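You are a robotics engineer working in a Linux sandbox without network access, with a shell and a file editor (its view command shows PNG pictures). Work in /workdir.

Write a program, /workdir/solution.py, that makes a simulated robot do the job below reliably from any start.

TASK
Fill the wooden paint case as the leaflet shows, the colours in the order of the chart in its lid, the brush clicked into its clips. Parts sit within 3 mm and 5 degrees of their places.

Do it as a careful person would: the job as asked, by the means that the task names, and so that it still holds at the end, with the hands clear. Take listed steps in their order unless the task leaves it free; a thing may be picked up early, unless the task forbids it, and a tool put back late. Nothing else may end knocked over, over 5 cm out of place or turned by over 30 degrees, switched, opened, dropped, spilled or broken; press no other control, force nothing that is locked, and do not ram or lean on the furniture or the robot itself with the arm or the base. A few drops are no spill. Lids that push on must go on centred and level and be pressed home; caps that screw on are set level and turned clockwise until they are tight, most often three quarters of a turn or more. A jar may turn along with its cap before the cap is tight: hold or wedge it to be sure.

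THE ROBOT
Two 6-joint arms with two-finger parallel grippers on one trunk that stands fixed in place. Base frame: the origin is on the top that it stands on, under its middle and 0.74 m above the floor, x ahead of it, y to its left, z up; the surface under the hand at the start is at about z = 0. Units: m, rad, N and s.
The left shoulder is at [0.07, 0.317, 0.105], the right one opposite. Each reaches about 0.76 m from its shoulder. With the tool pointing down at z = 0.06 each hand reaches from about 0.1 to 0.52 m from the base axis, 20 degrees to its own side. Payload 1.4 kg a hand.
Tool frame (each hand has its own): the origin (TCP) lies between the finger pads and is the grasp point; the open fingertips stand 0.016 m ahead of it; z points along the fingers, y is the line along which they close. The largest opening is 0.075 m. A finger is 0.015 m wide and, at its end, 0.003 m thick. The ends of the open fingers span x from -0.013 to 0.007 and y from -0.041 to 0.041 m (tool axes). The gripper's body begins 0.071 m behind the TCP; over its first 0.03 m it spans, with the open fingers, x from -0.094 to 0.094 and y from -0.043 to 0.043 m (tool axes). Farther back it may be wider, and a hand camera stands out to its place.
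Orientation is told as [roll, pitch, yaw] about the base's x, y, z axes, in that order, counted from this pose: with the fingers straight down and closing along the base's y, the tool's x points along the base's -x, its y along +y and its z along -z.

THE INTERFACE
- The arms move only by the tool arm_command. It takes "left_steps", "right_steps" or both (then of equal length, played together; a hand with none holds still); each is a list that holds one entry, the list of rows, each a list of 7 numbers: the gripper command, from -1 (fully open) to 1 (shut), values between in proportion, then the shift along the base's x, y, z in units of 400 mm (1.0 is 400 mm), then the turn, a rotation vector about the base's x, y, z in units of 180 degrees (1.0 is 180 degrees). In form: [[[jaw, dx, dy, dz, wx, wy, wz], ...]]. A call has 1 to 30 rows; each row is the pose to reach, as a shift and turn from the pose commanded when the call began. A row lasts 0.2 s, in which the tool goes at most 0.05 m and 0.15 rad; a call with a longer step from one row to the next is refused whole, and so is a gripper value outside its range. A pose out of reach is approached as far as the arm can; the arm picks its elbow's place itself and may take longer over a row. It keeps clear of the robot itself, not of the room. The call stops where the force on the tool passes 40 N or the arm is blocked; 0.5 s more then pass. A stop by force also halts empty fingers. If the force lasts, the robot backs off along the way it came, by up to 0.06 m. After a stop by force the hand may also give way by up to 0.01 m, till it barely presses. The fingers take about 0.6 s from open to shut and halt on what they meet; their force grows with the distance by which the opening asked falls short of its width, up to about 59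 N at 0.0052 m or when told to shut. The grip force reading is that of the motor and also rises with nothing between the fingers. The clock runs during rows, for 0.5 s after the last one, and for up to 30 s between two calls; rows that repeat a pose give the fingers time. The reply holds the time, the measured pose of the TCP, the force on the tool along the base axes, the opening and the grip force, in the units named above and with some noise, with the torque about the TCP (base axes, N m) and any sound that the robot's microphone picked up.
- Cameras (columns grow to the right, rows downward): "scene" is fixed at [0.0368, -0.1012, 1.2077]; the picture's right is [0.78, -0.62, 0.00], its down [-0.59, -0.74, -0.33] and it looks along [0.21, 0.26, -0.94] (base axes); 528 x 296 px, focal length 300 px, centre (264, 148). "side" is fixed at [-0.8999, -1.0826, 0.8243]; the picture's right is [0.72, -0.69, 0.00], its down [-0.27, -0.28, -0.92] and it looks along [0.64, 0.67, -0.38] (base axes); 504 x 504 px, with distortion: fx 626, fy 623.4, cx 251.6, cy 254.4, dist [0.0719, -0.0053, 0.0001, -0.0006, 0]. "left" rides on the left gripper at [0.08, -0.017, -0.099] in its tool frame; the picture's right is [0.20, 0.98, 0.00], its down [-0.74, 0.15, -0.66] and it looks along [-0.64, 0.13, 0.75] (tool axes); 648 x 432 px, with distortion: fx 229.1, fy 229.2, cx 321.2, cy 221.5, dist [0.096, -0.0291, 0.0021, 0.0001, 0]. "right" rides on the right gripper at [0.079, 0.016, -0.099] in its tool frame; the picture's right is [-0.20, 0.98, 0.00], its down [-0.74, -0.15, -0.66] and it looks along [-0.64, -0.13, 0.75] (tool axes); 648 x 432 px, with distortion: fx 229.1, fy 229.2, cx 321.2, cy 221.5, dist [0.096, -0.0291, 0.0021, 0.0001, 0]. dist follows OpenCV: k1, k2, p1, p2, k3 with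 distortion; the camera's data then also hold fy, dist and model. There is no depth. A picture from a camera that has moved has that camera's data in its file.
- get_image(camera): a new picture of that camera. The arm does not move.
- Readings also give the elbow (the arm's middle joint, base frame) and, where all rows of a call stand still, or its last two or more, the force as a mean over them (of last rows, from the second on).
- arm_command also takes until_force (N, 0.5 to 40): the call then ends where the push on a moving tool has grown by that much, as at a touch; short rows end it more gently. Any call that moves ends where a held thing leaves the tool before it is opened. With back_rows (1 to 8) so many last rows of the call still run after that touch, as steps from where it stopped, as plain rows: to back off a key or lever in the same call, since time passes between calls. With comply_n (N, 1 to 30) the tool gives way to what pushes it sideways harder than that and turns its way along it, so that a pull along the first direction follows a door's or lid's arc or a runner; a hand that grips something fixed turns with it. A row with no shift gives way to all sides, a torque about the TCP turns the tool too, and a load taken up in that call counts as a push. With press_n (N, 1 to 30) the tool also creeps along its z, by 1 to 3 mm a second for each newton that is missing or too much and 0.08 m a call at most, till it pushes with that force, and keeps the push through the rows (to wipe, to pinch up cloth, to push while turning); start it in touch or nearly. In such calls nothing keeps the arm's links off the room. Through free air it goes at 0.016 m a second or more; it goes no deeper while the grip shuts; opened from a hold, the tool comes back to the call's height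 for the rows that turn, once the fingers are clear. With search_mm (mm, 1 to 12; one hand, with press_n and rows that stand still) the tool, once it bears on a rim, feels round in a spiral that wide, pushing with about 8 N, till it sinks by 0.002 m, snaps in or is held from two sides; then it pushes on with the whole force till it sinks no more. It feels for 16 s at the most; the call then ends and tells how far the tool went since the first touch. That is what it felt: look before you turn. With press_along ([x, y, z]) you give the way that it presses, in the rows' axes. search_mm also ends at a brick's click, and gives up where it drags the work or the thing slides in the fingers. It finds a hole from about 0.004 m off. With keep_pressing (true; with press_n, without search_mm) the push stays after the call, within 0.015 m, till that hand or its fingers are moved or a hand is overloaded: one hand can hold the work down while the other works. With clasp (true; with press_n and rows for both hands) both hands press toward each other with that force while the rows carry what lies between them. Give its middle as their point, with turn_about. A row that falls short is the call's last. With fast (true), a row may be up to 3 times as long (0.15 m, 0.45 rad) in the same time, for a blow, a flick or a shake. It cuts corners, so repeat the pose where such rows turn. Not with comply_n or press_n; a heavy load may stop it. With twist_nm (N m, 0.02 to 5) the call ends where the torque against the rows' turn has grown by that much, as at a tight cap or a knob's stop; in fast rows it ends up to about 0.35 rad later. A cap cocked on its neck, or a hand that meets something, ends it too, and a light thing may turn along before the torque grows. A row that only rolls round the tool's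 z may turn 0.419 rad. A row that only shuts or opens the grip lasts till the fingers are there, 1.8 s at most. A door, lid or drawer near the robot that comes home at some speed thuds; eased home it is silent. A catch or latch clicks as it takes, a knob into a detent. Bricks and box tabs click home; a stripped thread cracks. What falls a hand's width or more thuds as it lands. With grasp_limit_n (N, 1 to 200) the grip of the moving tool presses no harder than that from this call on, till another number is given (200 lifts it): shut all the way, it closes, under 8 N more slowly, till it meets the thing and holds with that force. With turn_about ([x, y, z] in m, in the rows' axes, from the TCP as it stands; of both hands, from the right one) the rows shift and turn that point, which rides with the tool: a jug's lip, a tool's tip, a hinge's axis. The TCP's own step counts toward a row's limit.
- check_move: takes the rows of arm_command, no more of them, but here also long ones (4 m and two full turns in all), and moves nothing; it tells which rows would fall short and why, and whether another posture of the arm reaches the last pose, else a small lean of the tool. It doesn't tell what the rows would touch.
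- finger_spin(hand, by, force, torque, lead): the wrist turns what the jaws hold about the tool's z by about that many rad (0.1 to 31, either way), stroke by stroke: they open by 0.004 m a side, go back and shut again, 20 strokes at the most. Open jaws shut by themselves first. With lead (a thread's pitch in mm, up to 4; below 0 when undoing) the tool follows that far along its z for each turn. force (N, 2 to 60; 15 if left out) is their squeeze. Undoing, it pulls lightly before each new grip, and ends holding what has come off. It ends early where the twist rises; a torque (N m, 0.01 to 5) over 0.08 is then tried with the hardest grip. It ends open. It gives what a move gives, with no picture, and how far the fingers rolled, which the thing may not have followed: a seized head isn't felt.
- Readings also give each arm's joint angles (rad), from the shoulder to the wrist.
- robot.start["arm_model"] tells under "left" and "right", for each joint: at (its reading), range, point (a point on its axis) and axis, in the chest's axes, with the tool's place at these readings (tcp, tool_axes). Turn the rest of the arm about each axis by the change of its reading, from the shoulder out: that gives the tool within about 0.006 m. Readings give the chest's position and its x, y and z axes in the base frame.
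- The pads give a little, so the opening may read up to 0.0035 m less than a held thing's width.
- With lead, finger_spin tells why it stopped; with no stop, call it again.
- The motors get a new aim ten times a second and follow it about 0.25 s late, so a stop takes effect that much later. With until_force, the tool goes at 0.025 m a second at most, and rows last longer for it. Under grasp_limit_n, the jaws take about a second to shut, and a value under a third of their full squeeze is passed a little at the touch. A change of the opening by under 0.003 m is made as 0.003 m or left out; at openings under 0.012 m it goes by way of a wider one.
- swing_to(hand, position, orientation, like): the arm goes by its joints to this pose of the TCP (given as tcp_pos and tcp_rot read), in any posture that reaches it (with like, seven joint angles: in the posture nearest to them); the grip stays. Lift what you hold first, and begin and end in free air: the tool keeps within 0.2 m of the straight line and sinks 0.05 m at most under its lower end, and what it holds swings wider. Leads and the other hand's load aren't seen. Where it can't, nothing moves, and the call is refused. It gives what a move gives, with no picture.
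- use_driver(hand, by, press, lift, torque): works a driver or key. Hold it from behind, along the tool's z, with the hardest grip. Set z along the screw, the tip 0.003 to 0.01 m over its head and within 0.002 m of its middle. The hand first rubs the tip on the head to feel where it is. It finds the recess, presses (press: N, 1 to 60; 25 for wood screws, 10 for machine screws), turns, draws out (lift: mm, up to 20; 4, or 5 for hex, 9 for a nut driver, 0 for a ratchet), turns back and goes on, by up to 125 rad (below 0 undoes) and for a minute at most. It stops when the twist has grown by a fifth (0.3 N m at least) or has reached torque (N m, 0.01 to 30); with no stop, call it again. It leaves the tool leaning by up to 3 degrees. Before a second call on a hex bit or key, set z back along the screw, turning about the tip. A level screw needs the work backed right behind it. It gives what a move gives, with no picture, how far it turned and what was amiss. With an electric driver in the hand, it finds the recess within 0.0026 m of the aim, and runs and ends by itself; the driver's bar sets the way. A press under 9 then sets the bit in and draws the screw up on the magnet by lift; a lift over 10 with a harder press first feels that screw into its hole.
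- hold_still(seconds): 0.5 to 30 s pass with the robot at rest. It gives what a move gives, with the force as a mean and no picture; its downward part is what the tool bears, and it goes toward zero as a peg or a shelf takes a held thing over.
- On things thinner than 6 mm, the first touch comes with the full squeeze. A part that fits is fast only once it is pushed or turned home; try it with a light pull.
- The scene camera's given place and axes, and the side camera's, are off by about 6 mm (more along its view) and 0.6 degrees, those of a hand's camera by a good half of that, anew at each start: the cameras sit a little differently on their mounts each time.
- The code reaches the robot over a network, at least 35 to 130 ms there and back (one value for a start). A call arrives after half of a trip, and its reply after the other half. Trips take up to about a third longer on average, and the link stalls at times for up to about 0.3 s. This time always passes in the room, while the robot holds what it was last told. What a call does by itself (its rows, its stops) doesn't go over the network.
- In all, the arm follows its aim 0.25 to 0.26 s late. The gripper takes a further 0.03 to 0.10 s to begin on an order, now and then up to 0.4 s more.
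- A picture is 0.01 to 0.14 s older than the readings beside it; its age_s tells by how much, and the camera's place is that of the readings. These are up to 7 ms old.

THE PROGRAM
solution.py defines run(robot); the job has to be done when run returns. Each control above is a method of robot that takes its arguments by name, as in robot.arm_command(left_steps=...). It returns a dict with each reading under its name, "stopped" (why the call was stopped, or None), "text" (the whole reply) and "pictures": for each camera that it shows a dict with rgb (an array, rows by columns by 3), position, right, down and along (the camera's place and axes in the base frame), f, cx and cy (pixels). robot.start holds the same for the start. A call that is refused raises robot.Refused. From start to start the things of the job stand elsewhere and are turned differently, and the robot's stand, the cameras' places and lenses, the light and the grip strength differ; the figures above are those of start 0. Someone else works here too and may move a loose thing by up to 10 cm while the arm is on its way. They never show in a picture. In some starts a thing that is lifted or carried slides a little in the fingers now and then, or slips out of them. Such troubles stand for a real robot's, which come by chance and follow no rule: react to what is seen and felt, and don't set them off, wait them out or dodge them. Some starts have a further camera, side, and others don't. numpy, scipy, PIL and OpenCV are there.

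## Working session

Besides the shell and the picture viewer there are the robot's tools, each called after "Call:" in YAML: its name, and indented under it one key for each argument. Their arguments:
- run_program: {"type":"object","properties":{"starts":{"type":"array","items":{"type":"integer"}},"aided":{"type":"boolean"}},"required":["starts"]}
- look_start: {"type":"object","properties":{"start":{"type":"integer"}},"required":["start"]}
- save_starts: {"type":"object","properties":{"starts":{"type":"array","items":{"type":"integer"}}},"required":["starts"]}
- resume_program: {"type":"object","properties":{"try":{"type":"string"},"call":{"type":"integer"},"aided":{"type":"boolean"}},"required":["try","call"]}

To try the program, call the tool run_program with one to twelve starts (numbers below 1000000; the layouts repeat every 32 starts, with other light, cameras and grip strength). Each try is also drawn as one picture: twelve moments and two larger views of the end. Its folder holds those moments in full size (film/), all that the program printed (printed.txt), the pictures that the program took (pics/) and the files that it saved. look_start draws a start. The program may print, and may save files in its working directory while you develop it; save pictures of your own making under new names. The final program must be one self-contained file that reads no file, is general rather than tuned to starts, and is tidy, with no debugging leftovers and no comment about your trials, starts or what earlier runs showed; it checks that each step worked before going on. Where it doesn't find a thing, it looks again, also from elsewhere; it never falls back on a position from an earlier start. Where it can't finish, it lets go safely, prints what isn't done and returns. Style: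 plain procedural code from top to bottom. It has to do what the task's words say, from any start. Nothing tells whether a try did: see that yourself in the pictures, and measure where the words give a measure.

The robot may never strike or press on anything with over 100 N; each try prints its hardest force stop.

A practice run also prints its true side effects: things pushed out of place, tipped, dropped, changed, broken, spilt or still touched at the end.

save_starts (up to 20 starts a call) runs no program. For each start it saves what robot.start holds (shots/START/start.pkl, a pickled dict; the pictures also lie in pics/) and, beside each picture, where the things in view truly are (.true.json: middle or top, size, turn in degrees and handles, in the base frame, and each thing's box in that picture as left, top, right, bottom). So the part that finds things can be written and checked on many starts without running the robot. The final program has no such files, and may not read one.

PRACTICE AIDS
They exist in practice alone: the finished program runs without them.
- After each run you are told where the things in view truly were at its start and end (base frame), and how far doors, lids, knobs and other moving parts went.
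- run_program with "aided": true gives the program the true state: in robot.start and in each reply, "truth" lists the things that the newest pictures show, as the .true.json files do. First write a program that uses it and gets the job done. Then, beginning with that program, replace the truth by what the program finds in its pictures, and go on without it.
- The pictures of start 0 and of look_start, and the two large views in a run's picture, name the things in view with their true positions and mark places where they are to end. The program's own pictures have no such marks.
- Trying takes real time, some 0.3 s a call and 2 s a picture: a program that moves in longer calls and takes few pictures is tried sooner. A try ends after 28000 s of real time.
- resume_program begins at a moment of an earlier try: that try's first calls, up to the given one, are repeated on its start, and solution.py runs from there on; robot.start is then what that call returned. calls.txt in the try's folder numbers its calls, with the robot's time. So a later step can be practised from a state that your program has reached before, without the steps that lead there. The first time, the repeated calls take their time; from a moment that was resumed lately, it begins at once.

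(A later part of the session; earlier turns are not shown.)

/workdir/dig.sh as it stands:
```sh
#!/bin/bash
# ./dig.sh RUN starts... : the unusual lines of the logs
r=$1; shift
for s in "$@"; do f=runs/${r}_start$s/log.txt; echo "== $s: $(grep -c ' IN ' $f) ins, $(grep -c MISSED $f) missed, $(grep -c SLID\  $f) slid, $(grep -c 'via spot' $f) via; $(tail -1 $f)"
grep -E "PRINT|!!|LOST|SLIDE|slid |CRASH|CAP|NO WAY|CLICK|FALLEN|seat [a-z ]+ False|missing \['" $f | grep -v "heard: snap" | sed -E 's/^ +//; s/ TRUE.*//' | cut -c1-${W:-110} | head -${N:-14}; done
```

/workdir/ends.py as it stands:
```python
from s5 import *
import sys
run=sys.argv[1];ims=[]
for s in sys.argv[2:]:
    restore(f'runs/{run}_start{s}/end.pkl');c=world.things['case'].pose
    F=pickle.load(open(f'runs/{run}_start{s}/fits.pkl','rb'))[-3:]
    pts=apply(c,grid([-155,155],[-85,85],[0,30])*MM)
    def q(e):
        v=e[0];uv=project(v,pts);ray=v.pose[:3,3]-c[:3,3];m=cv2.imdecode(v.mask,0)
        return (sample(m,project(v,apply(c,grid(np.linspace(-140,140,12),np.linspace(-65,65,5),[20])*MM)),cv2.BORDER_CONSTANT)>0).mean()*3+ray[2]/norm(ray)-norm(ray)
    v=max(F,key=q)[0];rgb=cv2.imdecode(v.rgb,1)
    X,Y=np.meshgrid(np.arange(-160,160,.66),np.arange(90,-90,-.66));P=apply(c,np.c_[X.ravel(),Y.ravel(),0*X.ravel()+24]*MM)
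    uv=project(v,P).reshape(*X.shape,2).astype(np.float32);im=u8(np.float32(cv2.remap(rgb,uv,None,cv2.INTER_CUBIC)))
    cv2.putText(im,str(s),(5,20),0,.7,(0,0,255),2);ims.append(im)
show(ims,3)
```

```bash
cd /workdir; W=130 N=16 ./dig.sh 021 56 57 58 59 60 61 62 63 36 51 54 45 | cut -c1-140; for s in 56 57 58 59 60 61 62 63 36 51 54 45; do echo $s $(grep -E "PLAN|DROP" runs/021_start$s/log.txt | sed -E 's/^ +//' | cut -c1-70| tr '\n' '|'); done
```

```text
== 56: 17 ins, 0 missed, 3 slid, 10 via; DONE 17 ['black', 'brush']
views 28 missing ['rest', 'second dipper', 'brush'] clock 276.9 calls 79 cpu 51 MB 183
LOST insert (0.11, 0.75)
PRINT 84 the insert has been moved
PRINT 96 dropped on purpose
LOST insert (0.99, 0.79)
LOST insert (0.42, 0.83)
PRINT 101 the insert is not where it was
SLIDE 193 [-36.4 -21.0 0.0 -0.0 0.0 -0.0] []
slid [4.1 1.4 0.3 0.2 -0.2 -0.4]
LOST blue (0.76, 0.88)
c305 FALLEN blue on_table 0.66 ('[232.9 140.9 0.0]', 'up', '[0.0 0.0 1.0]') last [228.4 141.3 0.0] true [0.226, 0.142, 0.008] tilt
LOST grey (0.31, 0.96)
PRINT 493 dropped on purpose
LOST grey (0.86, 1.0)
c500 FALLEN grey on_table 0.4 ('[85.2 249.2 18.0]', 'up', '[0.0 1.0 0.0]') last [399.8 287.3 48.8] true [0.386, 0.307, 0.028] tilt
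c506 FALLEN grey on_table 0.41 ('[328.2 32.8 18.0]', 'up', '[0.0 1.0 0.0]') last [399.8 287.3 48.8] true [0.386, 0.307, 0.028] til
== 57: 18 ins, 0 missed, 1 slid, 6 via; DONE 19 []
views 19 missing ['rest'] clock 153.1 calls 52 cpu 17 MB 181
PRINT 63 dropped on purpose
LOST insert (1.0, 0.78)
NO WAY IN
PRINT 316 dropped on purpose
LOST teal (0.85, 1.0)
LOST teal (0.85, 1.0)
c319 seat teal False 0.39/0.75 [1.5 -1.3 -0.2 1.4 1.0] 0.50/0.75 [7.0 -0.8 5.0 8.8 7.1]
LOST teal (0.85, 1.0)
c323 seat teal False 0.44/0.75 [-0.4 -1.4 -0.4 1.4 0.1] 0.67/0.75 [-3.3 -5.6 -3.5 -8.2 -11.8]
c327 seat teal False 0.48/0.52 [-2.6 1.5 1.3 -0.4 -1.2] 0.64/0.52 [-3.9 3.1 2.1 -6.4 -7.9]
c327 FALLEN teal on_table 0.36 ('[421.5 -121.9 16.0]', 'up', '[-0.0 0.0 -1.0]') last [296.6 33.6 84.9] true [0.344, 0.026, 0.036] 
c330 seat teal False
c332 seat teal False 0.77/0.74 [-2.1 1.0 2.5 -0.5 -1.0] 0.75/0.74 [-1.6 0.9 3.0 -2.8 -3.4]
LOST teal (0.41, 0.87)
LOST teal (0.41, 0.87)
== 58: 18 ins, 0 missed, 5 slid, 3 via; DONE 19 []
views 28 missing ['yellow', 'blue'] clock 271.2 calls 81 cpu 42 MB 186
PRINT 145 the yellow cannot be found
PRINT 320 the blue cannot be found
PRINT 342 the blue cannot be found
NO WAY IN
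PRINT 527 no free way for the left arm
PRINT 528 no free way for the left arm
PRINT 568 dropped on purpose
LOST grey (0.86, 1.0)
c576 FALLEN grey on_table 0.4 ('[411.2 605.7 0.0]', 'up', '[0.0 0.0 1.0]') last [501.6 305.2 74.2] true [0.518, 0.251, 0.03] tilt 
c581 FALLEN grey on_table 0.44 ('[415.1 592.9 18.0]', 'up', '[0.0 -1.0 0.0]') last [501.6 305.2 74.2] true [0.518, 0.251, 0.03] ti
c581 FALLEN grey in_case 0.66 ('[508.2 275.3 38.0]', 'up', '[-0.1 -0.2 -1.0]') last [501.6 305.2 74.2] true [0.518, 0.251, 0.03] t
grey call 581 ('left', 15.8, 'w', 36, 'lean', -48, 'FALLEN', 'via spot') 1.4s
LOST grey (0.98, 1.0)
c606 FALLEN grey on_table 0.67 ('[237.3 196.9 12.0]', 'up', '[1.0 0.0 0.0]') last [234.5 202.4 0.0] true [0.239, 0.194, 0.012] til
grey call 606 ('left', 3.4, 'w', 36, 'lean', -24, 'FALLEN', 'via spot') 1.7s
== 59: 18 ins, 0 missed, 1 slid, 9 via; DONE 19 []
PRINT 61 dropped on purpose
LOST insert (0.97, 0.92)
!! 187 None ["right hand out of reach, approached as far as the arm can: row 2 (row 2: the arm would meet the robot's body; short 
PRINT 187 the right arm fell short
PRINT 393 dropped on purpose
LOST brown (0.84, 1.0)
c396 seat brown False 0.50/0.75 [0.5 -1.3 0.0 1.3 0.3] 0.47/0.75 [-5.0 -0.4 1.5 6.7 -5.1]
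c398 seat brown False 0.47/0.75 [0.2 0.8 -0.0 -0.5 -0.2] 0.54/0.75 [-3.5 2.9 -6.1 3.7 0.9]
c400 seat brown False 0.51/0.86 [-1.4 -0.8 0.3 0.6 -0.7] 0.64/0.86 [-2.0 -1.8 4.7 -2.1 1.4]
c400 FALLEN brown on_table 0.45 ('[478.8 57.6 16.0]', 'up', '[-0.0 0.0 -1.0]') last [480.9 184.0 66.8] true [0.526, 0.167, 0.022] 
LOST brown (0.84, 1.0)
c403 seat brown False 0.43/0.75 [-0.0 -1.9 -0.8 1.8 0.2] 0.51/0.75 [-4.4 -2.5 -5.9 -2.3 5.3]
c407 seat brown False
c407 FALLEN brown on_table 0.42 ('[481.5 65.2 12.0]', 'up', '[1.0 0.0 0.0]') last [480.9 184.0 66.8] true [0.526, 0.167, 0.022] ti
c407 FALLEN brown in_case 0.65 ('[528.7 184.5 30.7]', 'up', '[-0.1 0.3 -1.0]') last [480.9 184.0 66.8] true [0.526, 0.167, 0.022] 
brown call 407 ('left', 14.1, 'w', 24, 'lean', -40, 'FALLEN', 'via spot') 0.9s
== 60: 18 ins, 0 missed, 0 slid, 4 via; DONE 19 []
LOST orange (0.01, 1.0)
PRINT 120 the orange has been moved
LOST orange (0.39, 1.0)
PRINT 124 the orange has been moved
PRINT 269 dropped on purpose
LOST teal (1.0, 1.0)
LOST teal (1.0, 1.0)
c274 seat teal False 0.41/0.75 [1.6 -1.6 -0.9 0.7 1.0] 0.46/0.75 [1.1 -1.3 -0.3 5.4 5.6]
LOST teal (1.0, 1.0)
c277 seat teal False 0.36/0.51 [2.2 0.3 -0.6 -0.0 1.3] 0.35/0.51 [4.1 2.0 -2.8 -1.3 -5.6]
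c279 seat teal False 0.50/0.82 [-1.4 0.4 1.8 0.4 -0.7] 0.71/0.82 [3.0 3.4 -5.1 0.9 8.3]
c279 FALLEN teal on_table 0.38 ('[409.9 -157.2 12.0]', 'up', '[1.0 0.0 0.0]') last [383.5 -66.2 65.1] true [0.346, -0.052, 0.032] 
LOST teal (1.0, 1.0)
c281 seat teal False 0.35/0.75 [1.1 -0.5 0.0 0.2 0.6] 0.58/0.75 [-5.3 -2.6 -0.3 3.6 -9.2]
c283 seat teal False
c283 FALLEN teal on_table 0.36 ('[400.3 -158.3 18.0]', 'up', '[0.0 1.0 0.0]') last [383.5 -66.2 65.1] true [0.346, -0.052, 0.032] 
== 61: 18 ins, 1 missed, 4 slid, 4 via; DONE 17 ['grey', 'brush']
LOST purple (0.01, 1.0)
LOST purple (0.01, 1.0)
PRINT 254 the purple is not where it was
!! 492 None ["left hand out of reach, approached as far as the arm can: row 3 (row 3: the arm would meet the robot's body; short b
PRINT 492 the left arm fell short
PRINT 505 dropped on purpose
LOST grey (0.96, 1.0)
c514 FALLEN grey on_table 0.63 ('[194.2 -218.1 12.0]', 'up', '[-1.0 0.0 0.0]') last [221.3 93.1 68.9] true [0.226, 0.074, 0.028] t
grey call 514 ('right', 9.1, 'w', 16, 'lean', 0, 'FALLEN', 'via spot') 2.4s
LOST grey (0.17, 1.0)
LOST grey (0.17, 1.0)
PRINT 518 the grey is not where it was
c525 FALLEN grey on_table 0.44 ('[114.2 -22.6 18.0]', 'up', '[0.0 -1.0 0.0]') last [194.2 -218.1 12.0] true [0.226, 0.074, 0.028] 
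c529 FALLEN grey on_table 0.4 ('[108.5 -17.4 12.0]', 'up', '[1.0 0.0 0.0]') last [194.2 -218.1 12.0] true [0.226, 0.074, 0.028] ti
c529 FALLEN grey in_case 0 False last [194.2 -218.1 12.0] true [0.226, 0.074, 0.028] tilt 90 in case frame [-24.4 -5.9 28.0] 0.0s
c534 FALLEN grey on_table 0.38 ('[307.9 32.4 12.0]', 'up', '[-1.0 0.0 0.0]') last [194.2 -218.1 12.0] true [0.226, 0.074, 0.028] t
== 62: 17 ins, 0 missed, 0 slid, 2 via; DONE 19 []
PRINT 341 no free way for the left arm
PRINT 369 dropped on purpose
LOST grey (0.89, 1.0)
c376 FALLEN grey on_table 0.34 ('[197.8 52.9 12.0]', 'up', '[1.0 0.0 0.0]') last [441.7 122.9 66.2] true [0.492, 0.135, 0.024] til
c383 FALLEN grey on_table 0.3 ('[289.4 237.0 12.0]', 'up', '[-1.0 0.0 0.0]') last [441.7 122.9 66.2] true [0.492, 0.135, 0.024] ti
c383 FALLEN grey in_case 0.62 ('[485.8 131.6 32.8]', 'up', '[-0.2 -0.2 -0.9]') last [441.7 122.9 66.2] true [0.492, 0.135, 0.024] 
grey call 383 ('left', 14.1, 'w', 24, 'lean', 23, 'FALLEN', 'via spot') 1.8s
LOST grey (0.98, 0.71)
c413 FALLEN grey on_table 0.7 ('[357.2 446.4 18.0]', 'up', '[0.0 -1.0 0.0]') last [362.4 450.1 0.0] true [0.364, 0.455, 0.018] til
grey call 413 ('left', 2.9, 'w', 24, 'lean', 8, 'FALLEN', 'via spot') 1.9s
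LOST grey (0.98, 0.74)
c440 FALLEN grey on_table 0.55 ('[126.4 -29.6 0.0]', 'up', '[0.0 0.0 1.0]') last [124.3 -29.8 0.0] true [0.131, -0.027, 0.008] til
c448 FALLEN grey on_table 0.59 ('[124.3 -29.3 0.0]', 'up', '[0.0 0.0 1.0]') last [124.3 -29.8 0.0] true [0.131, -0.027, 0.008] til
NO WAY IN
NO WAY IN
NO WAY IN
== 63: 18 ins, 0 missed, 0 slid, 4 via; DONE 19 []
views 28 missing ['second dipper'] clock 270.6 calls 80 cpu 47 MB 197
PRINT 362 dropped on purpose
LOST gold (0.78, 1.0)
c365 seat gold False 0.48/0.75 [0.2 -1.2 -0.0 0.8 -0.2] 0.58/0.75 [-6.9 -0.5 1.3 7.9 -3.3]
LOST gold (0.78, 1.0)
c367 seat gold False 0.36/0.75 [-1.1 0.2 -0.3 0.2 -0.5] 0.54/0.75 [-4.8 -3.8 -0.3 3.0 -8.6]
LOST gold (0.78, 1.0)
c369 seat gold False 0.38/0.75 [-0.9 -1.3 -0.3 0.8 -0.4] 0.68/0.75 [-6.6 -1.1 4.5 10.1 -1.6]
c369 FALLEN gold on_table 0.41 ('[451.7 206.6 16.0]', 'up', '[-0.0 0.0 -1.0]') last [306.2 49.8 70.3] true [0.332, 0.018, 0.027] t
LOST gold (0.78, 1.0)
c374 seat gold False 0.43/0.75 [0.3 -1.3 -0.3 1.4 0.0] 0.68/0.75 [-6.4 -1.1 3.1 8.5 -4.3]
c377 seat gold False
c377 FALLEN gold on_table 0.39 ('[-87.5 342.9 12.0]', 'up', '[-1.0 0.0 0.0]') last [306.2 49.8 70.3] true [0.332, 0.018, 0.027] ti
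c377 FALLEN gold in_case 0.56 ('[320.0 23.4 28.0]', 'up', '[-0.9 0.3 0.1]') last [306.2 49.8 70.3] true [0.332, 0.018, 0.027] tilt
gold call 377 ('right', 5.3, 'w', 36, 'lean', 0, 'FALLEN', 'via spot') 2.8s
!! 388 stopped in row 3 (right hand): the held thing left the tool; the comma ['stopped in row 3 (right hand): the held thing left
== 36: 18 ins, 0 missed, 0 slid, 3 via; DONE 18 ['brush']
LOST orange (0.05, 1.0)
PRINT 125 the orange has been moved
PRINT 348 dropped on purpose
LOST gold (0.86, 1.0)
c351 seat gold False 0.63/0.75 [-0.3 0.9 0.8 0.0 -0.3] 0.68/0.75 [-5.4 -0.1 3.6 -1.1 3.4]
c353 seat gold False 0.63/0.75 [-0.3 0.9 0.7 -0.1 -0.0] 0.70/0.75 [-4.6 -1.7 4.2 -1.9 -2.6]
PRINT 567 dropped on purpose
LOST brush (1.0, 0.21)
PRINT 579 the brush is not between the fingers
LOST brush (0.57, 0.68)
PRINT 583 the brush is not where it was
PRINT 599 the brush is out of sight
PRINT 610 the brush is not between the fingers
PRINT 618 the brush is not between the fingers
LOST brush (0.53, 0.57)
PRINT 622 the brush is not where it was
== 51: 18 ins, 0 missed, 1 slid, 2 via; DONE 19 []
PRINT 61 dropped on purpose
LOST insert (0.94, 0.79)
LOST blue (0.17, 1.0)
LOST blue (0.17, 1.0)
PRINT 223 the blue is not where it was
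PRINT 311 dropped on purpose
LOST green (0.76, 1.0)
LOST green (0.76, 1.0)
c315 seat green False 0.38/0.75 [0.6 -1.6 -0.4 0.8 0.3] 0.38/0.75 [0.8 -2.4 -0.9 -1.9 -0.3]
LOST green (0.76, 1.0)
c317 seat green False 0.43/0.75 [-0.6 0.5 0.4 -0.5 -0.7] 0.52/0.75 [-0.6 -6.4 -0.9 9.6 -1.6]
LOST green (0.76, 1.0)
c320 seat green False 0.43/0.75 [0.4 0.0 -0.1 0.1 0.1] 0.51/0.75 [3.8 -3.9 1.0 4.2 13.2]
c320 FALLEN green on_table 0.38 ('[507.6 312.8 16.0]', 'up', '[-0.0 0.0 -1.0]') last [454.2 163.7 77.8] true [0.522, 0.163, 0.024]
LOST green (0.76, 1.0)
c323 seat green False 0.24/0.85 [-0.0 -0.4 -0.3 -0.0 0.1] 0.46/0.85 [4.7 -4.3 -1.9 0.8 -1.4]
== 54: 19 ins, 2 missed, 1 slid, 1 via; DONE 19 []
PRINT 70 dropped on purpose
LOST insert (1.0, 0.81)
LOST red (0.11, 1.0)
LOST red (0.11, 1.0)
PRINT 190 the red is not where it was
PRINT 301 dropped on purpose
LOST blue (0.88, 1.0)
c304 seat blue False 0.47/0.75 [0.6 -0.0 0.2 -0.2 0.1] 0.62/0.75 [0.4 1.1 3.9 5.4 -3.2]
!! 657 stopped in row 4 (right hand): the held thing left the tool; the comma ['stopped in row 4 (right hand): the held thing left
PRINT 657 the right arm stopped in row 4 (right hand): the held thing left the tool; the commanded pose is now the measured one
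LOST eraser (1.0, 1.0)
c667 FALLEN eraser on_table 0.53 ('[207.9 -145.5 0.0]', 'up', '[0.0 0.0 1.0]') last [207.8 -145.1 37.1]  1.6s
c752 CLICK True
PRINT 763 The case is filled.
== 45: 17 ins, 0 missed, 13 slid, 21 via; DONE 17 ['eraser', 'brush']
!! 60 stopped in row 6 (right hand): the held thing left the tool; the comma ['stopped in row 6 (right hand): the held thing left 
PRINT 60 the right arm stopped in row 6 (right hand): the held thing left the tool; the commanded pose is now the measured one
LOST insert (1.0, 0.63)
PRINT 81 the insert cannot be found
LOST insert (0.1, 0.82)
PRINT 97 the insert has been moved
SLIDE 298 [-36.4 21.0 0.2 0.0 -0.0 -0.0] []
slid [3.9 -4.5 2.0 -0.3 -0.2 -1.8]
PRINT 335 dropped on purpose
LOST teal (0.92, 1.0)
LOST teal (0.92, 1.0)
c340 seat teal False 0.30/0.75 [-0.5 0.1 -0.1 -0.2 -0.4] 0.56/0.75 [5.2 -0.9 1.8 12.5 5.6]
c343 seat teal False
LOST teal (0.92, 1.0)
c346 seat teal False 0.36/0.77 [0.3 -0.8 0.2 1.0 0.3] 0.59/0.77 [-7.8 -0.2 -5.0 2.5 8.5]
c346 FALLEN teal on_table 0.46 ('[572.4 -95.1 18.0]', 'up', '[0.0 1.0 0.0]') last [571.7 45.9 54.8] true [0.576, 0.05, 0.024] tilt
56 PLAN {'grey': 'case', 'insert': 'table'}|DROP insert 95 [283.5 -88.2 67.3]|DROP grey 492 [399.3 287.2 48.7]|
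57 PLAN {'teal': 'case', 'insert': 'table'}|DROP insert 62 [450.2 -304.9 59.9]|DROP teal 315 [296.7 33.4 85.0]|
58 PLAN {'grey': 'case', 'eraser': 'case'}|DROP grey 567 [501.7 305.1 74.2]|DROP eraser 769 [357.7 249.6 63.9]|
59 PLAN {'brown': 'case', 'insert': 'table'}|DROP insert 60 [585.3 -99.0 35.1]|DROP brown 392 [480.6 183.4 66.6]|
60 PLAN {'teal': 'case', 'second dipper': 'case'}|DROP teal 268 [383.2 -63.8 64.3]|DROP second dipper 662 [316.5 -144.6 81.2]|
61 PLAN {'grey': 'case', 'second dipper': 'case'}|DROP grey 504 [222.5 93.4 69.2]|DROP second dipper 737 [198.6 187.5 77.9]|
62 PLAN {'grey': 'case', 'eraser': 'case'}|DROP grey 368 [442.1 123.7 65.9]|DROP eraser 649 [585.3 59.7 66.2]|
63 PLAN {'gold': 'case', 'second dipper': 'case'}|DROP gold 361 [305.3 49.9 70.3]|DROP second dipper 710 [310.6 -129.8 78.8]|
36 PLAN {'gold': 'case', 'brush': 'table'}|DROP gold 347 [481.5 34.7 83.7]|DROP brush 566 [512.2 196.6 77.2]|
51 PLAN {'green': 'case', 'insert': 'table'}|DROP insert 60 [518.3 -286.4 58.8]|DROP green 310 [453.0 163.2 76.8]|
54 PLAN {'blue': 'case', 'insert': 'table'}|DROP insert 69 [556.8 -280.1 46.4]|DROP blue 300 [343.8 20.5 63.2]|
45 PLAN {'teal': 'case', 'brush': 'table'}|DROP teal 334 [572.0 46.0 54.8]|DROP brush 880 [472.8 264.6 93.1]|
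```

```bash
cd /workdir; python3 ends.py 021 56 57 58 59 60 61 62 63 36 51 54 45 2>&1 | tail -3
```

```text
(no output)
```

View /workdir/v/a.png

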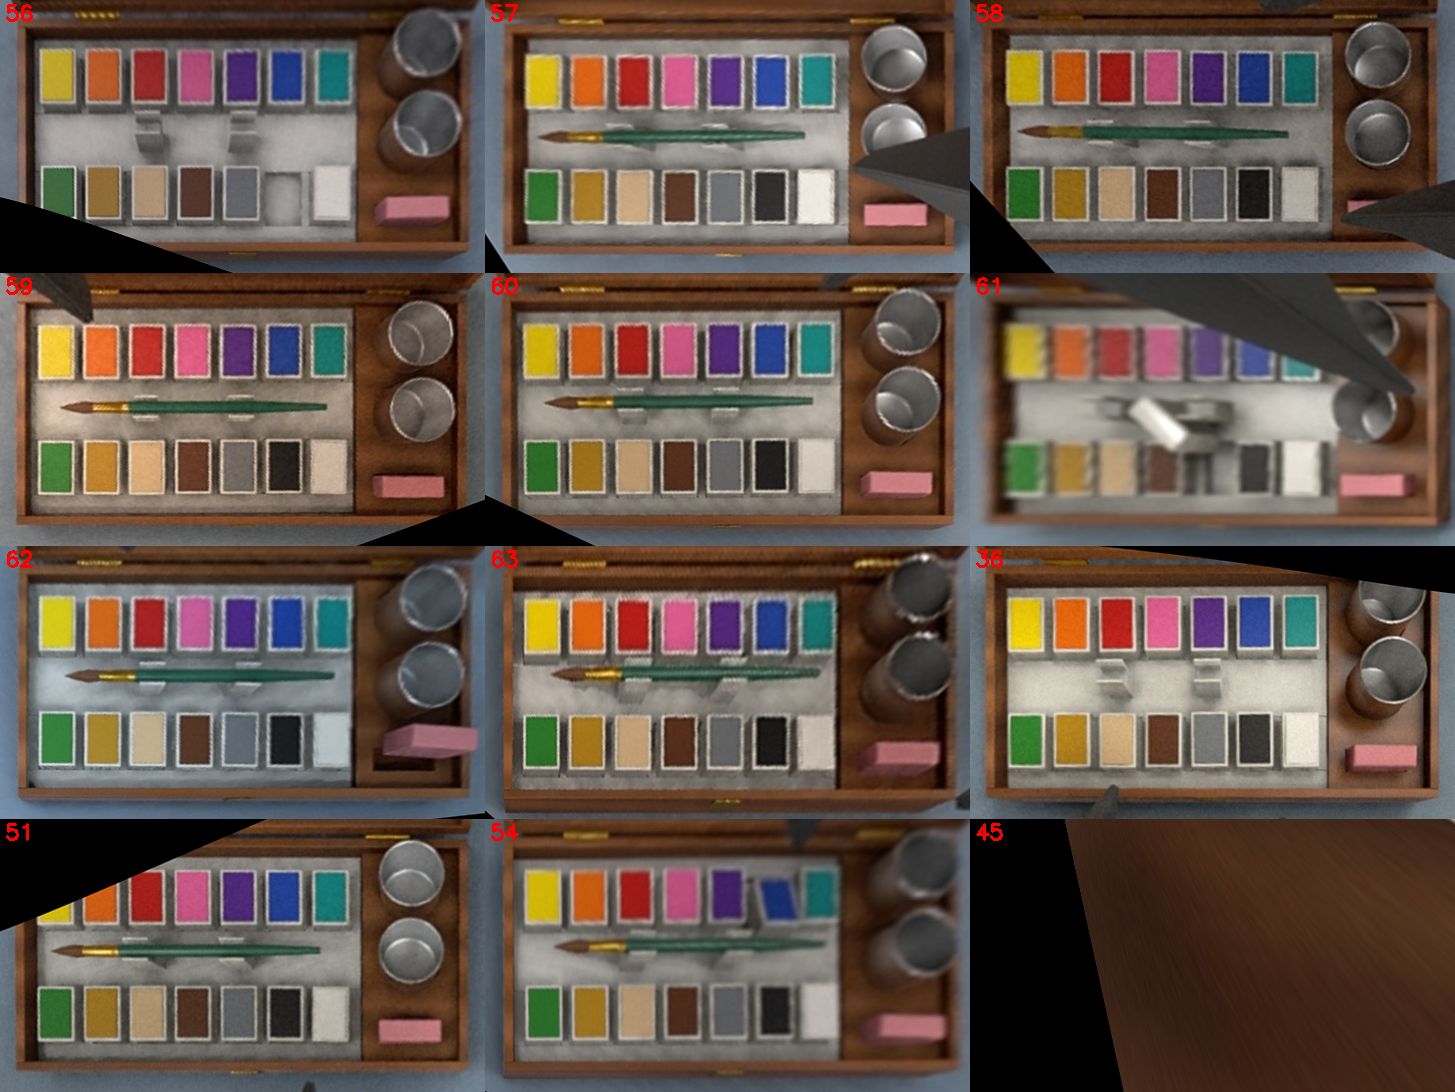

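```bash
cd /workdir; cat src/z_run.py
```

```text
def lay_out():
    """The things of the job, in the leaflet's order."""
    names = ['case', 'leaflet', 'rest', 'insert', *CHART, 'first dipper', 'second dipper', 'eraser', 'brush']
    world.things = {name: Bag(name=name, kind='pan' if name in CHART else name.split()[-1], pose=None,
                              last=None, body=None, held=False, fallen=False, done=False, unseen=1, holds_tried=[])
                    for name in names}
    world.views, world.sightings, world.surveyed, world.case_shift = [], [], False, np.zeros(3)


def first_glance(robot):
    """The table reaches at least as far as the hands start out, and as far as the scene camera shows it."""
    hands = np.array([robot.start[name + '_tcp_pos'][:2] for name in ('left', 'right')])
    world.table_reach = (hands @ WALL_NORMALS).max(0) + .1
    extend_table(as_view(robot.start['pictures']['scene']))


def find_fallen(thing, views, lying, enough):
    pose, score = search_fallen(thing, views, lying)
    if score > enough + .18 * (thing.kind == 'pan'):
        if thing.kind == 'eraser' and pose[2, 2] < -.5:
            pose = pose @ shift(0, 0, 26 * MM) @ DOWN
        thing.pose, thing.fallen = pose, tilt_of(pose) > 30 * DEG


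def seek(thing):
    """Look for a thing that is lost: round its last place first, then behind the lid and all over the table."""
    case = world.things['case']
    views, weights = [], .03 * within_reach(world.arms)
    if thing.last is not None:
        weights = weights + around(thing.last)
    if case.pose is not None and not thing.fallen:
        weights = weights + .15 * sum(around(case.pose @ shift(x, .14, 0), .08) for x in (-.1, 0, .1))
    for count in range(1, 8):
        look_further(world.arms, views, weights * thing.unseen)
        identify(views)
        if thing.pose is None and views and thing.name in SEATS and thing.last is not None:
            if world.things[SEATS[thing.name].parent].pose is not None and off_seat(thing, thing.last)[0] < .03:
                check_seat(views[-1], thing)
            for lying, counts, enough in ((lying_on_table, (3, 5), .41), (lying_in_case, (5,), .3)):
                if thing.pose is None and thing.kind in SMALL and (count == 7 or thing.fallen and count in counts):
                    find_fallen(thing, views, lying, enough)
        if thing.pose is not None:
            return
    thing.fallen, thing.unseen = False, np.sqrt(thing.unseen) * unseen(views)


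def recover():
    """After a trouble: find out what the hands still hold, put that down safely, and get the fingers clear."""
    for arm in world.arms:
        thing = arm.held
        if thing and arm.width < .003:
            thing.pose, thing.held, arm.held = tool_now(arm) @ thing.in_hand, False, None
            thing.fallen, thing.holds_tried = thing.kind in SMALL, []
            lose(thing)
    for arm in world.arms:
        if arm.parked:
            continue
        if not arm.held:
            set_jaws(arm, max(arm.opening, arm.width + .006))
        if tool_now(arm)[2, 3] < .06:
            draw_back(arm)


def attempt(step, *arguments):
    """Do a step; if it goes wrong, say so and get ready to go on."""
    for action in (lambda: step(*arguments), recover, recover):
        try:
            action()
            return
        except (Trouble, world.robot.Refused) as trouble:
            print(trouble)


def carry_on(thing):
    """Bring a part one stage nearer to its seat."""
    case = world.things['case']
    if case.pose is None:
        seek(case)
    if case.pose is None:
        raise Trouble('the case cannot be found')
    for arm in world.arms:
        if arm.held and not (arm.held is thing and put_in(arm)):
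            set_down(arm, free_spots(arm.held))
    if thing.pose is None:
        seek(thing)
    if thing.done:
        return
    pick = None if thing.pose is None else plan_pick(thing)
    if (not pick or pick.cost > 16 and not thing.fallen or case_astray()) and world.things['insert'].done:
        goal = better_case_pose(thing)
        if goal is not None:
            slide_case(goal)
            return
    if not pick:
        raise Trouble(f"the {thing.name} cannot be {'found' if thing.pose is None else 'gripped'}")
    pick_up(thing, pick)
    if pick.spots or not put_in(pick.arm):
        set_down(pick.arm, pick.spots or free_spots(thing))


def inspect():
    """Look at the case from above and check every part that has been put in."""
    views = []
    for _ in range(3):
        look_further(world.arms, views, around(world.things['case'].pose))
    for thing in contents()[1:]:
        quality = sight_quality(np.array([view.pose for view in views]), thing.pose[None, :3, 3] + [0, 0, .016], tall_blocks())
        check_seat(views[quality.argmax()], thing)


def stand_clear(arm):
    if arm.held:
        set_down(arm, free_spots(arm.held))
    park(arm)


def run(robot):
    lay_out()
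    first_glance(robot)
    set_up_arms(robot)
    attempt(wake_up)
    attempt(survey)
    world.surveyed = True
    for _ in range(3):
        for name in SEATS:
            thing = world.things[name]
            for _ in range(8):
                if not thing.done and (name == 'insert' or world.things['insert'].done):
                    attempt(carry_on, thing)
        if contents() and world.things['case'].pose is not None and not any(arm.held for arm in world.arms):
            attempt(inspect)
        if len(contents()) == len(SEATS):
            break
    for arm in world.arms:
        attempt(stand_clear, arm)
    left = [name for name in SEATS if not world.things[name].done]
    print('not done: ' + ', '.join(left) if left else 'The case is filled.')
```

```bash
cd /workdir; grep -n "blue" runs/021_start54/log.txt | cut -c1-200 | head -30; echo; grep -n "eraser" runs/021_start62/log.txt | cut -c1-200 | head -30; cat ends.py
```

```text
1:PLAN {'blue': 'case', 'insert': 'table'}
135:blue call 285 ('left', 1.3, 'w', 36, 'lean', -8, '', '') 0.1s
136:   c289 loc blue (0.97, 1.0) [0.5 -0.9 0.4 0.1 -0.6 -0.1] 
137:   c291 loc blue (0.95, 1.0) [0.1 0.2 -0.1 0.1 -0.5 0.1] 
139:DROP blue 300 [343.8 20.5 63.2]
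141:   LOST blue (0.88, 1.0)
142:   SEEK blue 302
144:   c304 seat blue False 0.47/0.75 [0.6 -0.0 0.2 -0.2 0.1] 0.62/0.75 [0.4 1.1 3.9 5.4 -3.2] TRUE [-120.0 -68.0 2.5]
146:   c308 seat blue True 0.86/0.75 [0.9 -0.7 -0.2 0.1 -0.1] 0.81/0.75 [1.2 -4.2 0.8 -8.8 -1.6] TRUE [-120.0 -68.0 2.5]
415:   c762 seat blue True 0.56/0.77 [0.7 -1.2 0.6 0.2 0.7] 0.74/0.77 [3.4 -8.3 0.6 -10.3 -2.0] TRUE [-120.0 -69.0 2.5]
440:  err median 0.3 bad [('blue', 6.8)]

1:PLAN {'grey': 'case', 'eraser': 'case'}
320:eraser call 636 ('left', 2.8, 'w', 14, 'lean', -32, '', '') 0.2s
321:   c639 loc eraser (1.0, 1.0) [1.8 -0.1 -2.4 -0.0 -0.0 -0.2] 
322:   c642 loc eraser (0.93, 0.92) [2.8 1.5 -0.8 -0.3 -0.9 -0.2] 
324:DROP eraser 649 [585.3 59.7 66.2]
326:   LOST eraser (0.78, 0.74)
327:   SEEK eraser 651
329:   c653 seat eraser True 0.82/1.00 [-1.4 -2.1 -0.4 2.4 -1.1] 0.80/1.00 [-3.4 1.1 1.3 10.3 2.5] 
375:   c685 seat eraser True 0.66/1.00 [-0.1 -1.8 -0.2 1.9 -0.4] 0.66/1.00 [-4.4 9.7 3.4 -3.2 -14.0] 
from s5 import *
import sys
run=sys.argv[1];ims=[]
for s in sys.argv[2:]:
    restore(f'runs/{run}_start{s}/end.pkl');c=world.things['case'].pose
    F=pickle.load(open(f'runs/{run}_start{s}/fits.pkl','rb'))[-3:]
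    pts=apply(c,grid([-155,155],[-85,85],[0,30])*MM)
    def q(e):
        v=e[0];uv=project(v,pts);ray=v.pose[:3,3]-c[:3,3];m=cv2.imdecode(v.mask,0)
        return (sample(m,project(v,apply(c,grid(np.linspace(-140,140,12),np.linspace(-65,65,5),[20])*MM)),cv2.BORDER_CONSTANT)>0).mean()*3+ray[2]/norm(ray)-norm(ray)
    v=max(F,key=q)[0];rgb=cv2.imdecode(v.rgb,1)
    X,Y=np.meshgrid(np.arange(-160,160,.66),np.arange(90,-90,-.66));P=apply(c,np.c_[X.ravel(),Y.ravel(),0*X.ravel()+24]*MM)
    uv=project(v,P).reshape(*X.shape,2).astype(np.float32);im=u8(np.float32(cv2.remap(rgb,uv,None,cv2.INTER_CUBIC)))
    cv2.putText(im,str(s),(5,20),0,.7,(0,0,255),2);ims.append(im)
show(ims,3)
```

```bash
cd /workdir; cat src/j_handle.py
```

```text
# ---------------------------------------------------------------- handling the parts

def tool_now(arm):
    return true_tool(arm, arm.q)


def steer(arm, tools, pushes=None, pace=.012):
    """Move through true tool poses, allowing for sag and friction; at each, push with the given force."""
    aims, q, drag = [arm.aim], arm.q, arm.drag
    for tool, push in zip(tools, np.zeros((len(tools), 3)) if pushes is None else pushes):
        goal = readings_for(arm, tool)
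        q, drag = goal, np.clip(drag + 4 * (goal - q), -FRICTION, FRICTION)
        aims.append(np.clip(goal + arm.sag + drag + give(goal, push), LOWER - .01, UPPER + .01))
    return play(arm, [q for a, b in zip(aims, aims[1:]) for q in eased(arm, a, b, pace)] + aims[-1:])


def reach(arm, tool, tolerance=1.2 * MM):
    """Bring the tool to a pose in free air."""
    for _ in range(5):
        steer(arm, [tool])
        note_sag(arm, .6)
        if norm((tool - tool_now(arm))[:3, 3] * [1, 1, .7]) < tolerance:
            break


def relax(arm):
    """Stop pushing."""
    steer(arm, [tool_now(arm)], [[0, 0, -.3]])


def draw_back(arm):
    """Raise the tool: straight up if that is within reach and has room, or else at a slant."""
    size = np.linspace(0, 1.5, 150)
    jolt = RANDOM.normal(size=(len(size), 6)) * size[:, None] * [.012, .012, 0, .04, .1, .03]
    ends = shift(jolt[:, 0], jolt[:, 1], HOVER) @ tool_now(arm) @ motion(jolt * [0, 0, 0, 1, 1, 1])
    start = np.clip(arm.q, LOWER, UPPER)
    steps = start + np.multiply.outer([.2, .4, .7, 1], readings_for(arm, ends) - start)
    room = room_for(arm, floor=0.)(steps.reshape(-1, 6)).reshape(4, -1)
    steer(arm, [ends[(np.minimum(room, .005).sum(0) - .005 * size).argmax()]])


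def set_jaws(arm, opening, **options):
    play(arm, [arm.aim] * 3, opening, **options)


def locate(view, thing, spread=spread_of(2, 1.5, .5, 2)):
    """Bring a thing's pose up to date; tells whether the picture bears it out."""
    fit = thing.pose is not None and measure(view, thing, thing.pose, spread)
    if fit and fit.support > SUPPORT[thing.kind]:
        set_pose(thing, fit.place)
        return True
    return False


# How far a part may be from where it was gripped, in the tool's axes: as it is, and after it has slid.
IN_GRIP = np.diag(np.r_[np.array([1.2, .4, 1.2]) * MM, np.array([.6, 2, .6]) * DEG])
SLID = np.diag(np.r_[np.array([4, .6, 4]) * MM, np.array([1.5, 10, 1.5]) * DEG])


def look_at_load(arm):
    """Take a picture and measure how the part sits in the fingers."""
    thing, view = arm.held, look(arm)
    if arm.width < .003:
        raise Trouble(f'the {thing.name} has slipped out')
    tool = view.pose @ inv(true_mount(arm))
    tight, loose = (measure(view, thing, tool @ thing.gripped, adjoint(inv(thing.gripped)) @ s) for s in (IN_GRIP, SLID))
    if tight and loose.support > SUPPORT[thing.kind] and loose.clarity > tight.clarity + .1:
        thing.in_hand = thing.gripped = true_mount(arm) @ loose.pose
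    elif tight and tight.support > SUPPORT[thing.kind]:
        thing.in_hand = true_mount(arm) @ tight.pose
    thing.pose = tool @ thing.in_hand
    return view


def take_hold(thing, pick):
    """Go to the part, making sure of its place on the way, and shut the fingers on it."""
    arm, width = pick.arm, pick.grip['width']

    def tool(distance):
        return along(pick.way, distance) @ settled(thing.pose) @ pick.hold

    travel(arm, readings_for(arm, tool(HOVER)), width + PICK_GAP)
    planned, view = thing.pose, look(arm)
    learn_from(view)
    if not locate(view, thing, spread_of(3, 2, .5, 4)):
        lose(world.things['case'] if thing.done else thing)
        identify([view])
        raise Trouble(f'the {thing.name} is not where it was')
    if norm(twist(inv(planned) @ thing.pose) * [1, 1, .7, .05, .05, .05 * (thing.kind != 'dipper')]) > .012:
        raise Trouble(f'the {thing.name} has been moved')
    reach(arm, tool(.016), 2 * MM)
    if not locate(look(arm), thing):
        raise Trouble(f'the {thing.name} is out of sight')
    reach(arm, tool(0))
    set_jaws(arm, 0, grasp_limit_n=SQUEEZE[thing.kind])
    if not .5 * width - .001 < arm.width < width + .004:
        raise Trouble(f'the {thing.name} is not between the fingers')


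def pick_up(thing, pick):
    arm = pick.arm
    thing.holds_tried, thing.ways_tried = thing.holds_tried + [pick.grip['pose']], []
    take_hold(thing, pick)
    error = twist(inv(tool_now(arm)) @ settled(thing.pose) @ pick.hold)
    thing.in_hand = thing.gripped = motion(error * [1, 0, 1, 0, 1, 0]) @ inv(pick.hold)
    arm.held, thing.held, thing.body = thing, True, None
    steer(arm, [along(pick.way, HOVER) @ tool_now(arm)], pace=.02)
    look_at_load(arm)


def held_costs(arm, paths):
    grip = np.array([(inv(arm.held.in_hand), arm.width + .001, 0)], GRIP)
    return put_costs(arm, paths, grip, obstacles(arm, [arm.held.name]), SLACK)[:, 0]


def let_go(arm, thing):
    """Open as far as there is room, and draw back."""
    relax(arm)
    widths = arm.width + np.array([.0045, .007, .01, .014])
    room = clearance(arm, np.tile(np.clip(arm.q, LOWER, UPPER), (len(widths), 1)), widths, obstacles(arm, [thing.name]))
    set_jaws(arm, widths[max(0, (room > min(.0015, room[0] - 1e-4)).sum() - 1) * (room[0] > .0005)])
    arm.held, thing.held = None, False
    draw_back(arm)


def set_down(arm, spots):
    """Stand the part on the table, where it can be gripped anew; or, if this grip can't, tip it toward upright."""
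    thing, (paths, onward) = arm.held, spots
    rests, extra = shift(0, 0, np.array([0, 5 * MM])), [0, 8]
    if thing.kind in SMALL:
        turned, left = tipped(thing.kind, thing.in_hand)
        rests, extra = np.vstack([rests, grounded(thing.kind, turned)]), np.r_[extra, left + 6]
    paths = paths[:, None, None] @ TURNS[thing.kind][:, None, None] @ rests[:, None]
    cost = np.broadcast_to(onward[:, None, None] / (1 + 3 * thing.fallen) + extra, paths.shape[:3]).ravel()
    paths = paths.reshape(-1, len(LIFTS), 4, 4)
    cost = cost + held_costs(arm, paths) + RANDOM.uniform(0, .5 * len(thing.holds_tried), len(cost))
    if not np.isfinite(cost).any():
        raise Trouble(f'there is nowhere to set the {thing.name} down')
    path = paths[cost.argmin()]
    travel(arm, readings_for(arm, path[-1] @ inv(thing.in_hand)))
    learn_from(look_at_load(arm))
    reach(arm, path[1] @ inv(thing.in_hand), 2 * MM)
    steer(arm, [path[0] @ inv(thing.in_hand)] * 2, [[0, 0, 0], [0, 0, -1]], .005)
    thing.pose = level(tool_now(arm) @ thing.in_hand, .004 * (thing.kind == 'brush'))
    thing.fallen = thing.kind in SMALL and tilt_of(path[0]) > 10 * DEG
    let_go(arm, thing)
    view = look(arm)
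    if thing.fallen or not locate(view, thing, spread_of(3, 2, .5, 5)):
        lose(thing)
        identify([view])


def off_seat(thing, pose):
    """How far a part at this pose is from its place: sideways, upward and in tilt."""
    place = SEATS[thing.name]
    T = inv(world.things[place.parent].pose @ place.home) @ pose
    return norm(T[:2, 3]), T[2, 3], np.arcsin(min(1, norm(T[2, :1 if thing.kind == 'brush' else 2])))


def slide_in(arm, tools, lead):
    """Dip the leading end in, slide up to the wall and level out, with a light push and a little shaking.

    If the part comes to rest on the rim, it is tried again a little to either side.
    """
    def push(path, steps):
        steer(arm, [path[step[0]] for step in steps], apply(spin(2, lead), np.array(steps)[:, 1:] * [1, 1, -1]), .006)

    across, highest = spin(2, lead)[:3, 1], -np.inf
    across *= np.sign(across @ tools[HOME, :3, 0]) * (1 if arm.held.kind == 'pan' else .6)
    for offset in np.array([.2, 1.5, -1.1, 2.7, -2.3, 0, 3.9, -3.5]) * MM:
        path = along(across, offset) @ tools
        push(path, [(READY, 0, 0, 0), (READY, 0, 0, 0), (DIPPED, 0, 0, 0), (DIPPED, 0, 0, 1), (DIPPED, 0, 1.1, 1.3),
                    (DIPPED, 0, -1.1, 1.3), (DIPPED, 0, 0, 1.3)])
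        height = tool_now(arm)[2, 3] - path[DIPPED, 2, 3]
        highest = max(highest, height)
        if height < max(2.1 * MM, highest - 3 * MM):
            push(path, [(AGAINST, .8, .6, 1.5), (AGAINST, 1.2, -.6, 1.5), (AGAINST, 1.2, 0, 2), (HOME, .5, 0, 2), (HOME, 0, .8, 2.5),
                        (HOME, -.8, 0, 2.5), (HOME, 0, -.8, 2.5), (HOME, .4, 0, 2.5), (HOME, 0, 0, 1.2)])
            return


def click_in(arm, tools):
    """Lay the brush into the clips and press it, harder and harder, until it is heard to snap in."""
    axis, across = (tools[HOME] @ arm.held.in_hand)[:3, :2].T
    world.heard = ''
    for offset in (0, 1.6 * MM, -1.6 * MM):
        home = along(axis, offset) @ tools[HOME]
        steer(arm, [shift(0, 0, 3 * MM) @ home] + [home] * 4,
              np.outer([0, 0, .8, -.8, 0], across) - np.outer([0, 1.5, 2, 2, 2], [0, 0, 1]), .006)
        for force in (12, 19, 26, 32):
            if 'snap' not in world.heard:
                steer(arm, [home], [[0, 0, -force]], .008)
        steer(arm, [home], [[0, 0, -1]])
        if 'snap' in world.heard:
            return True
    return False


def find_parent(view, parent):
    """Make sure of the place of what a part goes into; if it is not there, the case has to be looked for."""
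    if not locate(view, parent) and not locate(view, parent, spread_of(6, 5, 1, 3)):
        lose(world.things['case'])
        identify([view])
        raise Trouble(f'the {parent.name} is not where it was')


def put_in(arm):
    """Put the part into its seat, and let go only when it is seen to be in; False if this grip doesn't get it there."""
    thing = arm.held
    place = SEATS[thing.name]
    parent = world.things[place.parent]
    while len(thing.ways_tried) < 3:
        cost = held_costs(arm, seat_paths(thing)) + sum(2 * (place.leads == lead) for lead in thing.ways_tried)
        if not np.isfinite(cost).any():
            return False
        k = cost.argmin()
        thing.ways_tried.append(place.leads[k])
        travel(arm, readings_for(arm, seat_paths(thing)[k, ABOVE] @ inv(thing.in_hand)))
        view = look_at_load(arm)
        learn_from(view)
        find_parent(view, parent)
        if np.isinf(held_costs(arm, seat_paths(thing)[k, None])[0]):
            continue
        for _ in range(4):
            reach(arm, seat_paths(thing)[k, READY] @ inv(thing.in_hand), .9 * MM)
            locate(look_at_load(arm), parent, spread_of(1, 1, .3, .5))
            if norm((seat_paths(thing)[k, READY] - thing.pose)[:2, 3]) < 1.2 * MM:
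                break
        tools = seat_paths(thing)[k] @ inv(thing.in_hand)
        if thing.kind == 'brush':
            seated = click_in(arm, tools)
        else:
            slide_in(arm, tools, heading(parent.pose) + place.leads[k])
            locate(look_at_load(arm), parent, spread_of(1.5, 1.5, .4, .6))
            sideways, upward, _ = off_seat(thing, thing.pose)
            seated = sideways < 7 * MM and upward < 4.3 * MM
        if seated:
            let_go(arm, thing)
            thing.pose, thing.done, thing.fallen = parent.pose @ place.home, True, False
            check_seat(look(arm), thing)
            return True
        relax(arm)
        draw_back(arm)
    return False


def check_seat(view, thing):
    """Tell from a picture whether a part sits in its place; if the picture leaves that open, nothing changes."""
    place = SEATS[thing.name]
    parent = world.things[place.parent]
    if thing.kind == 'brush' or not locate(view, parent):
        return
    home, upright = parent.pose @ place.home, Bag(name=thing.name, kind=thing.kind, fallen=False, held=False)
    tight, loose = (measure(view, upright, home, s) for s in (spread_of(.7, .7, 1, 1), spread_of(3, 3, 7, 5)))
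    if tight and tight.share > .4:
        fit = loose if loose.clarity > max(.7, tight.clarity + .16) else tight
        sideways, upward, tilt = off_seat(thing, fit.place)
        if fit.support > .68:
            thing.done = sideways < 2.5 * MM and upward < 2 * MM and tilt < 5 * DEG
            thing.pose, thing.fallen = home if thing.done else fit.place, False
        elif fit.support < .7 * SUPPORT[thing.kind]:
            lose(thing)


def put_aside(thing):
    pick = thing.kind in GRIPS and plan_pick(thing, direct=False)
    if not pick:
        raise Trouble(f'the {thing.name} cannot be gripped')
    pick_up(thing, pick)
    set_down(pick.arm, pick.spots)


def in_the_way(goal):
    """The things that the case would run into on its way to this pose."""
    case = world.things['case']
    blocks = [b for share in (.3, .6, 1) for b in placed('case', along((goal - case.pose)[:3, 3], share) @ case.pose)]

    def gap(thing, blocks):
        return distances(np.pad(apply(thing.pose, surface_points(thing.kind)), ((0, 0), (0, 1))), blocks)

    return [thing for thing in world.things.values() if thing.pose is not None and thing is not case and not thing.done
            and gap(thing, blocks) < min(.006, gap(thing, placed('case', case.pose)) - .001)]


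def hardship(thing):
    """How hard it is to get at the part and at its seat. A part that is not found is taken to be under the lid."""
    case = world.things['case']
    if thing.pose is None:
        return 60 + 500 * world.case_shift @ case.pose[:3, 1]
    pick = best_pick(thing, fallen_grips(thing) if thing.fallen else GRIPS[thing.kind], lambda arm, useful: 0)
    rough = not pick and thing.kind in SMALL and not thing.fallen and best_pick(thing, rough_grips(thing.kind), lambda arm, useful: 5)
    seat_cost = min((seat_costs(arm, thing) + GRIPS[thing.kind]['cost']).min() for arm in world.arms)
    return ((pick or rough).cost if pick or rough else 60) + min(seat_cost, 30)


def case_astray():
    return norm(world.case_shift) > CASE_PLAY + .005


def better_case_pose(thing):
    """Where the case should stand to make this part easier; None if moving it would not help."""
    case = world.things['case']
    now, best, least = case.pose, None, hardship(thing) - 3 + 25 * case_astray()
    for distance, way in grid([CASE_PLAY, 2 * CASE_PLAY], heading(now) + np.arange(0, 360, 30) * DEG):
        goal = shift(*distance * np.array([np.cos(way), np.sin(way), 0]) - world.case_shift) @ now
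        blocking = in_the_way(goal)
        corners = apply(goal, surface_points('case'))
        on_table = (corners[:, :2] @ WALL_NORMALS < world.table_reach).all()
        if on_table and distances(np.pad(corners, ((0, 0), (0, 1))), BLOCKS['stand']) > .01 and all(
                other.kind in GRIPS and other is not thing for other in blocking):
            set_pose(case, goal)
            cost = hardship(thing) + len(blocking) + 25 * (distance > CASE_PLAY)
            set_pose(case, now)
            if cost < least:
                best, least = goal, cost
    return best


def slide_case(goal):
    """Clear the way, and slide the case over the table by a clip of the insert."""
    case, insert = world.things['case'], world.things['insert']
    for thing in in_the_way(goal):
        put_aside(thing)
    pick = best_pick(insert, GRIPS['insert'], lambda arm, useful: 0)
    if not pick or in_the_way(goal):
        raise Trouble('the case cannot be moved')
    arm, push = pick.arm, np.array([0, 0, -1.])
    take_hold(insert, pick)
    start, way, case.body = tool_now(arm), (goal - case.pose)[:3, 3] * [1, 1, 0], None
    for share in np.minimum(1, np.arange(1, 36) * .006 / norm(way)):
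        steer(arm, [along(way, share) @ start], [push], .006)
        miss = share * way - (tool_now(arm) - start)[:3, 3]
        push[:2] = np.clip(push[:2] + 120 * miss[:2], -12, 12)
        if share == 1 and norm(miss[:2]) < .003:
            break
    before = case.pose
    set_pose(case, level(tool_now(arm) @ inv(start) @ case.pose))
    world.case_shift = world.case_shift + (case.pose - before)[:3, 3] * [1, 1, 0]
    let_go(arm, insert)
    find_parent(look(arm), insert)
```

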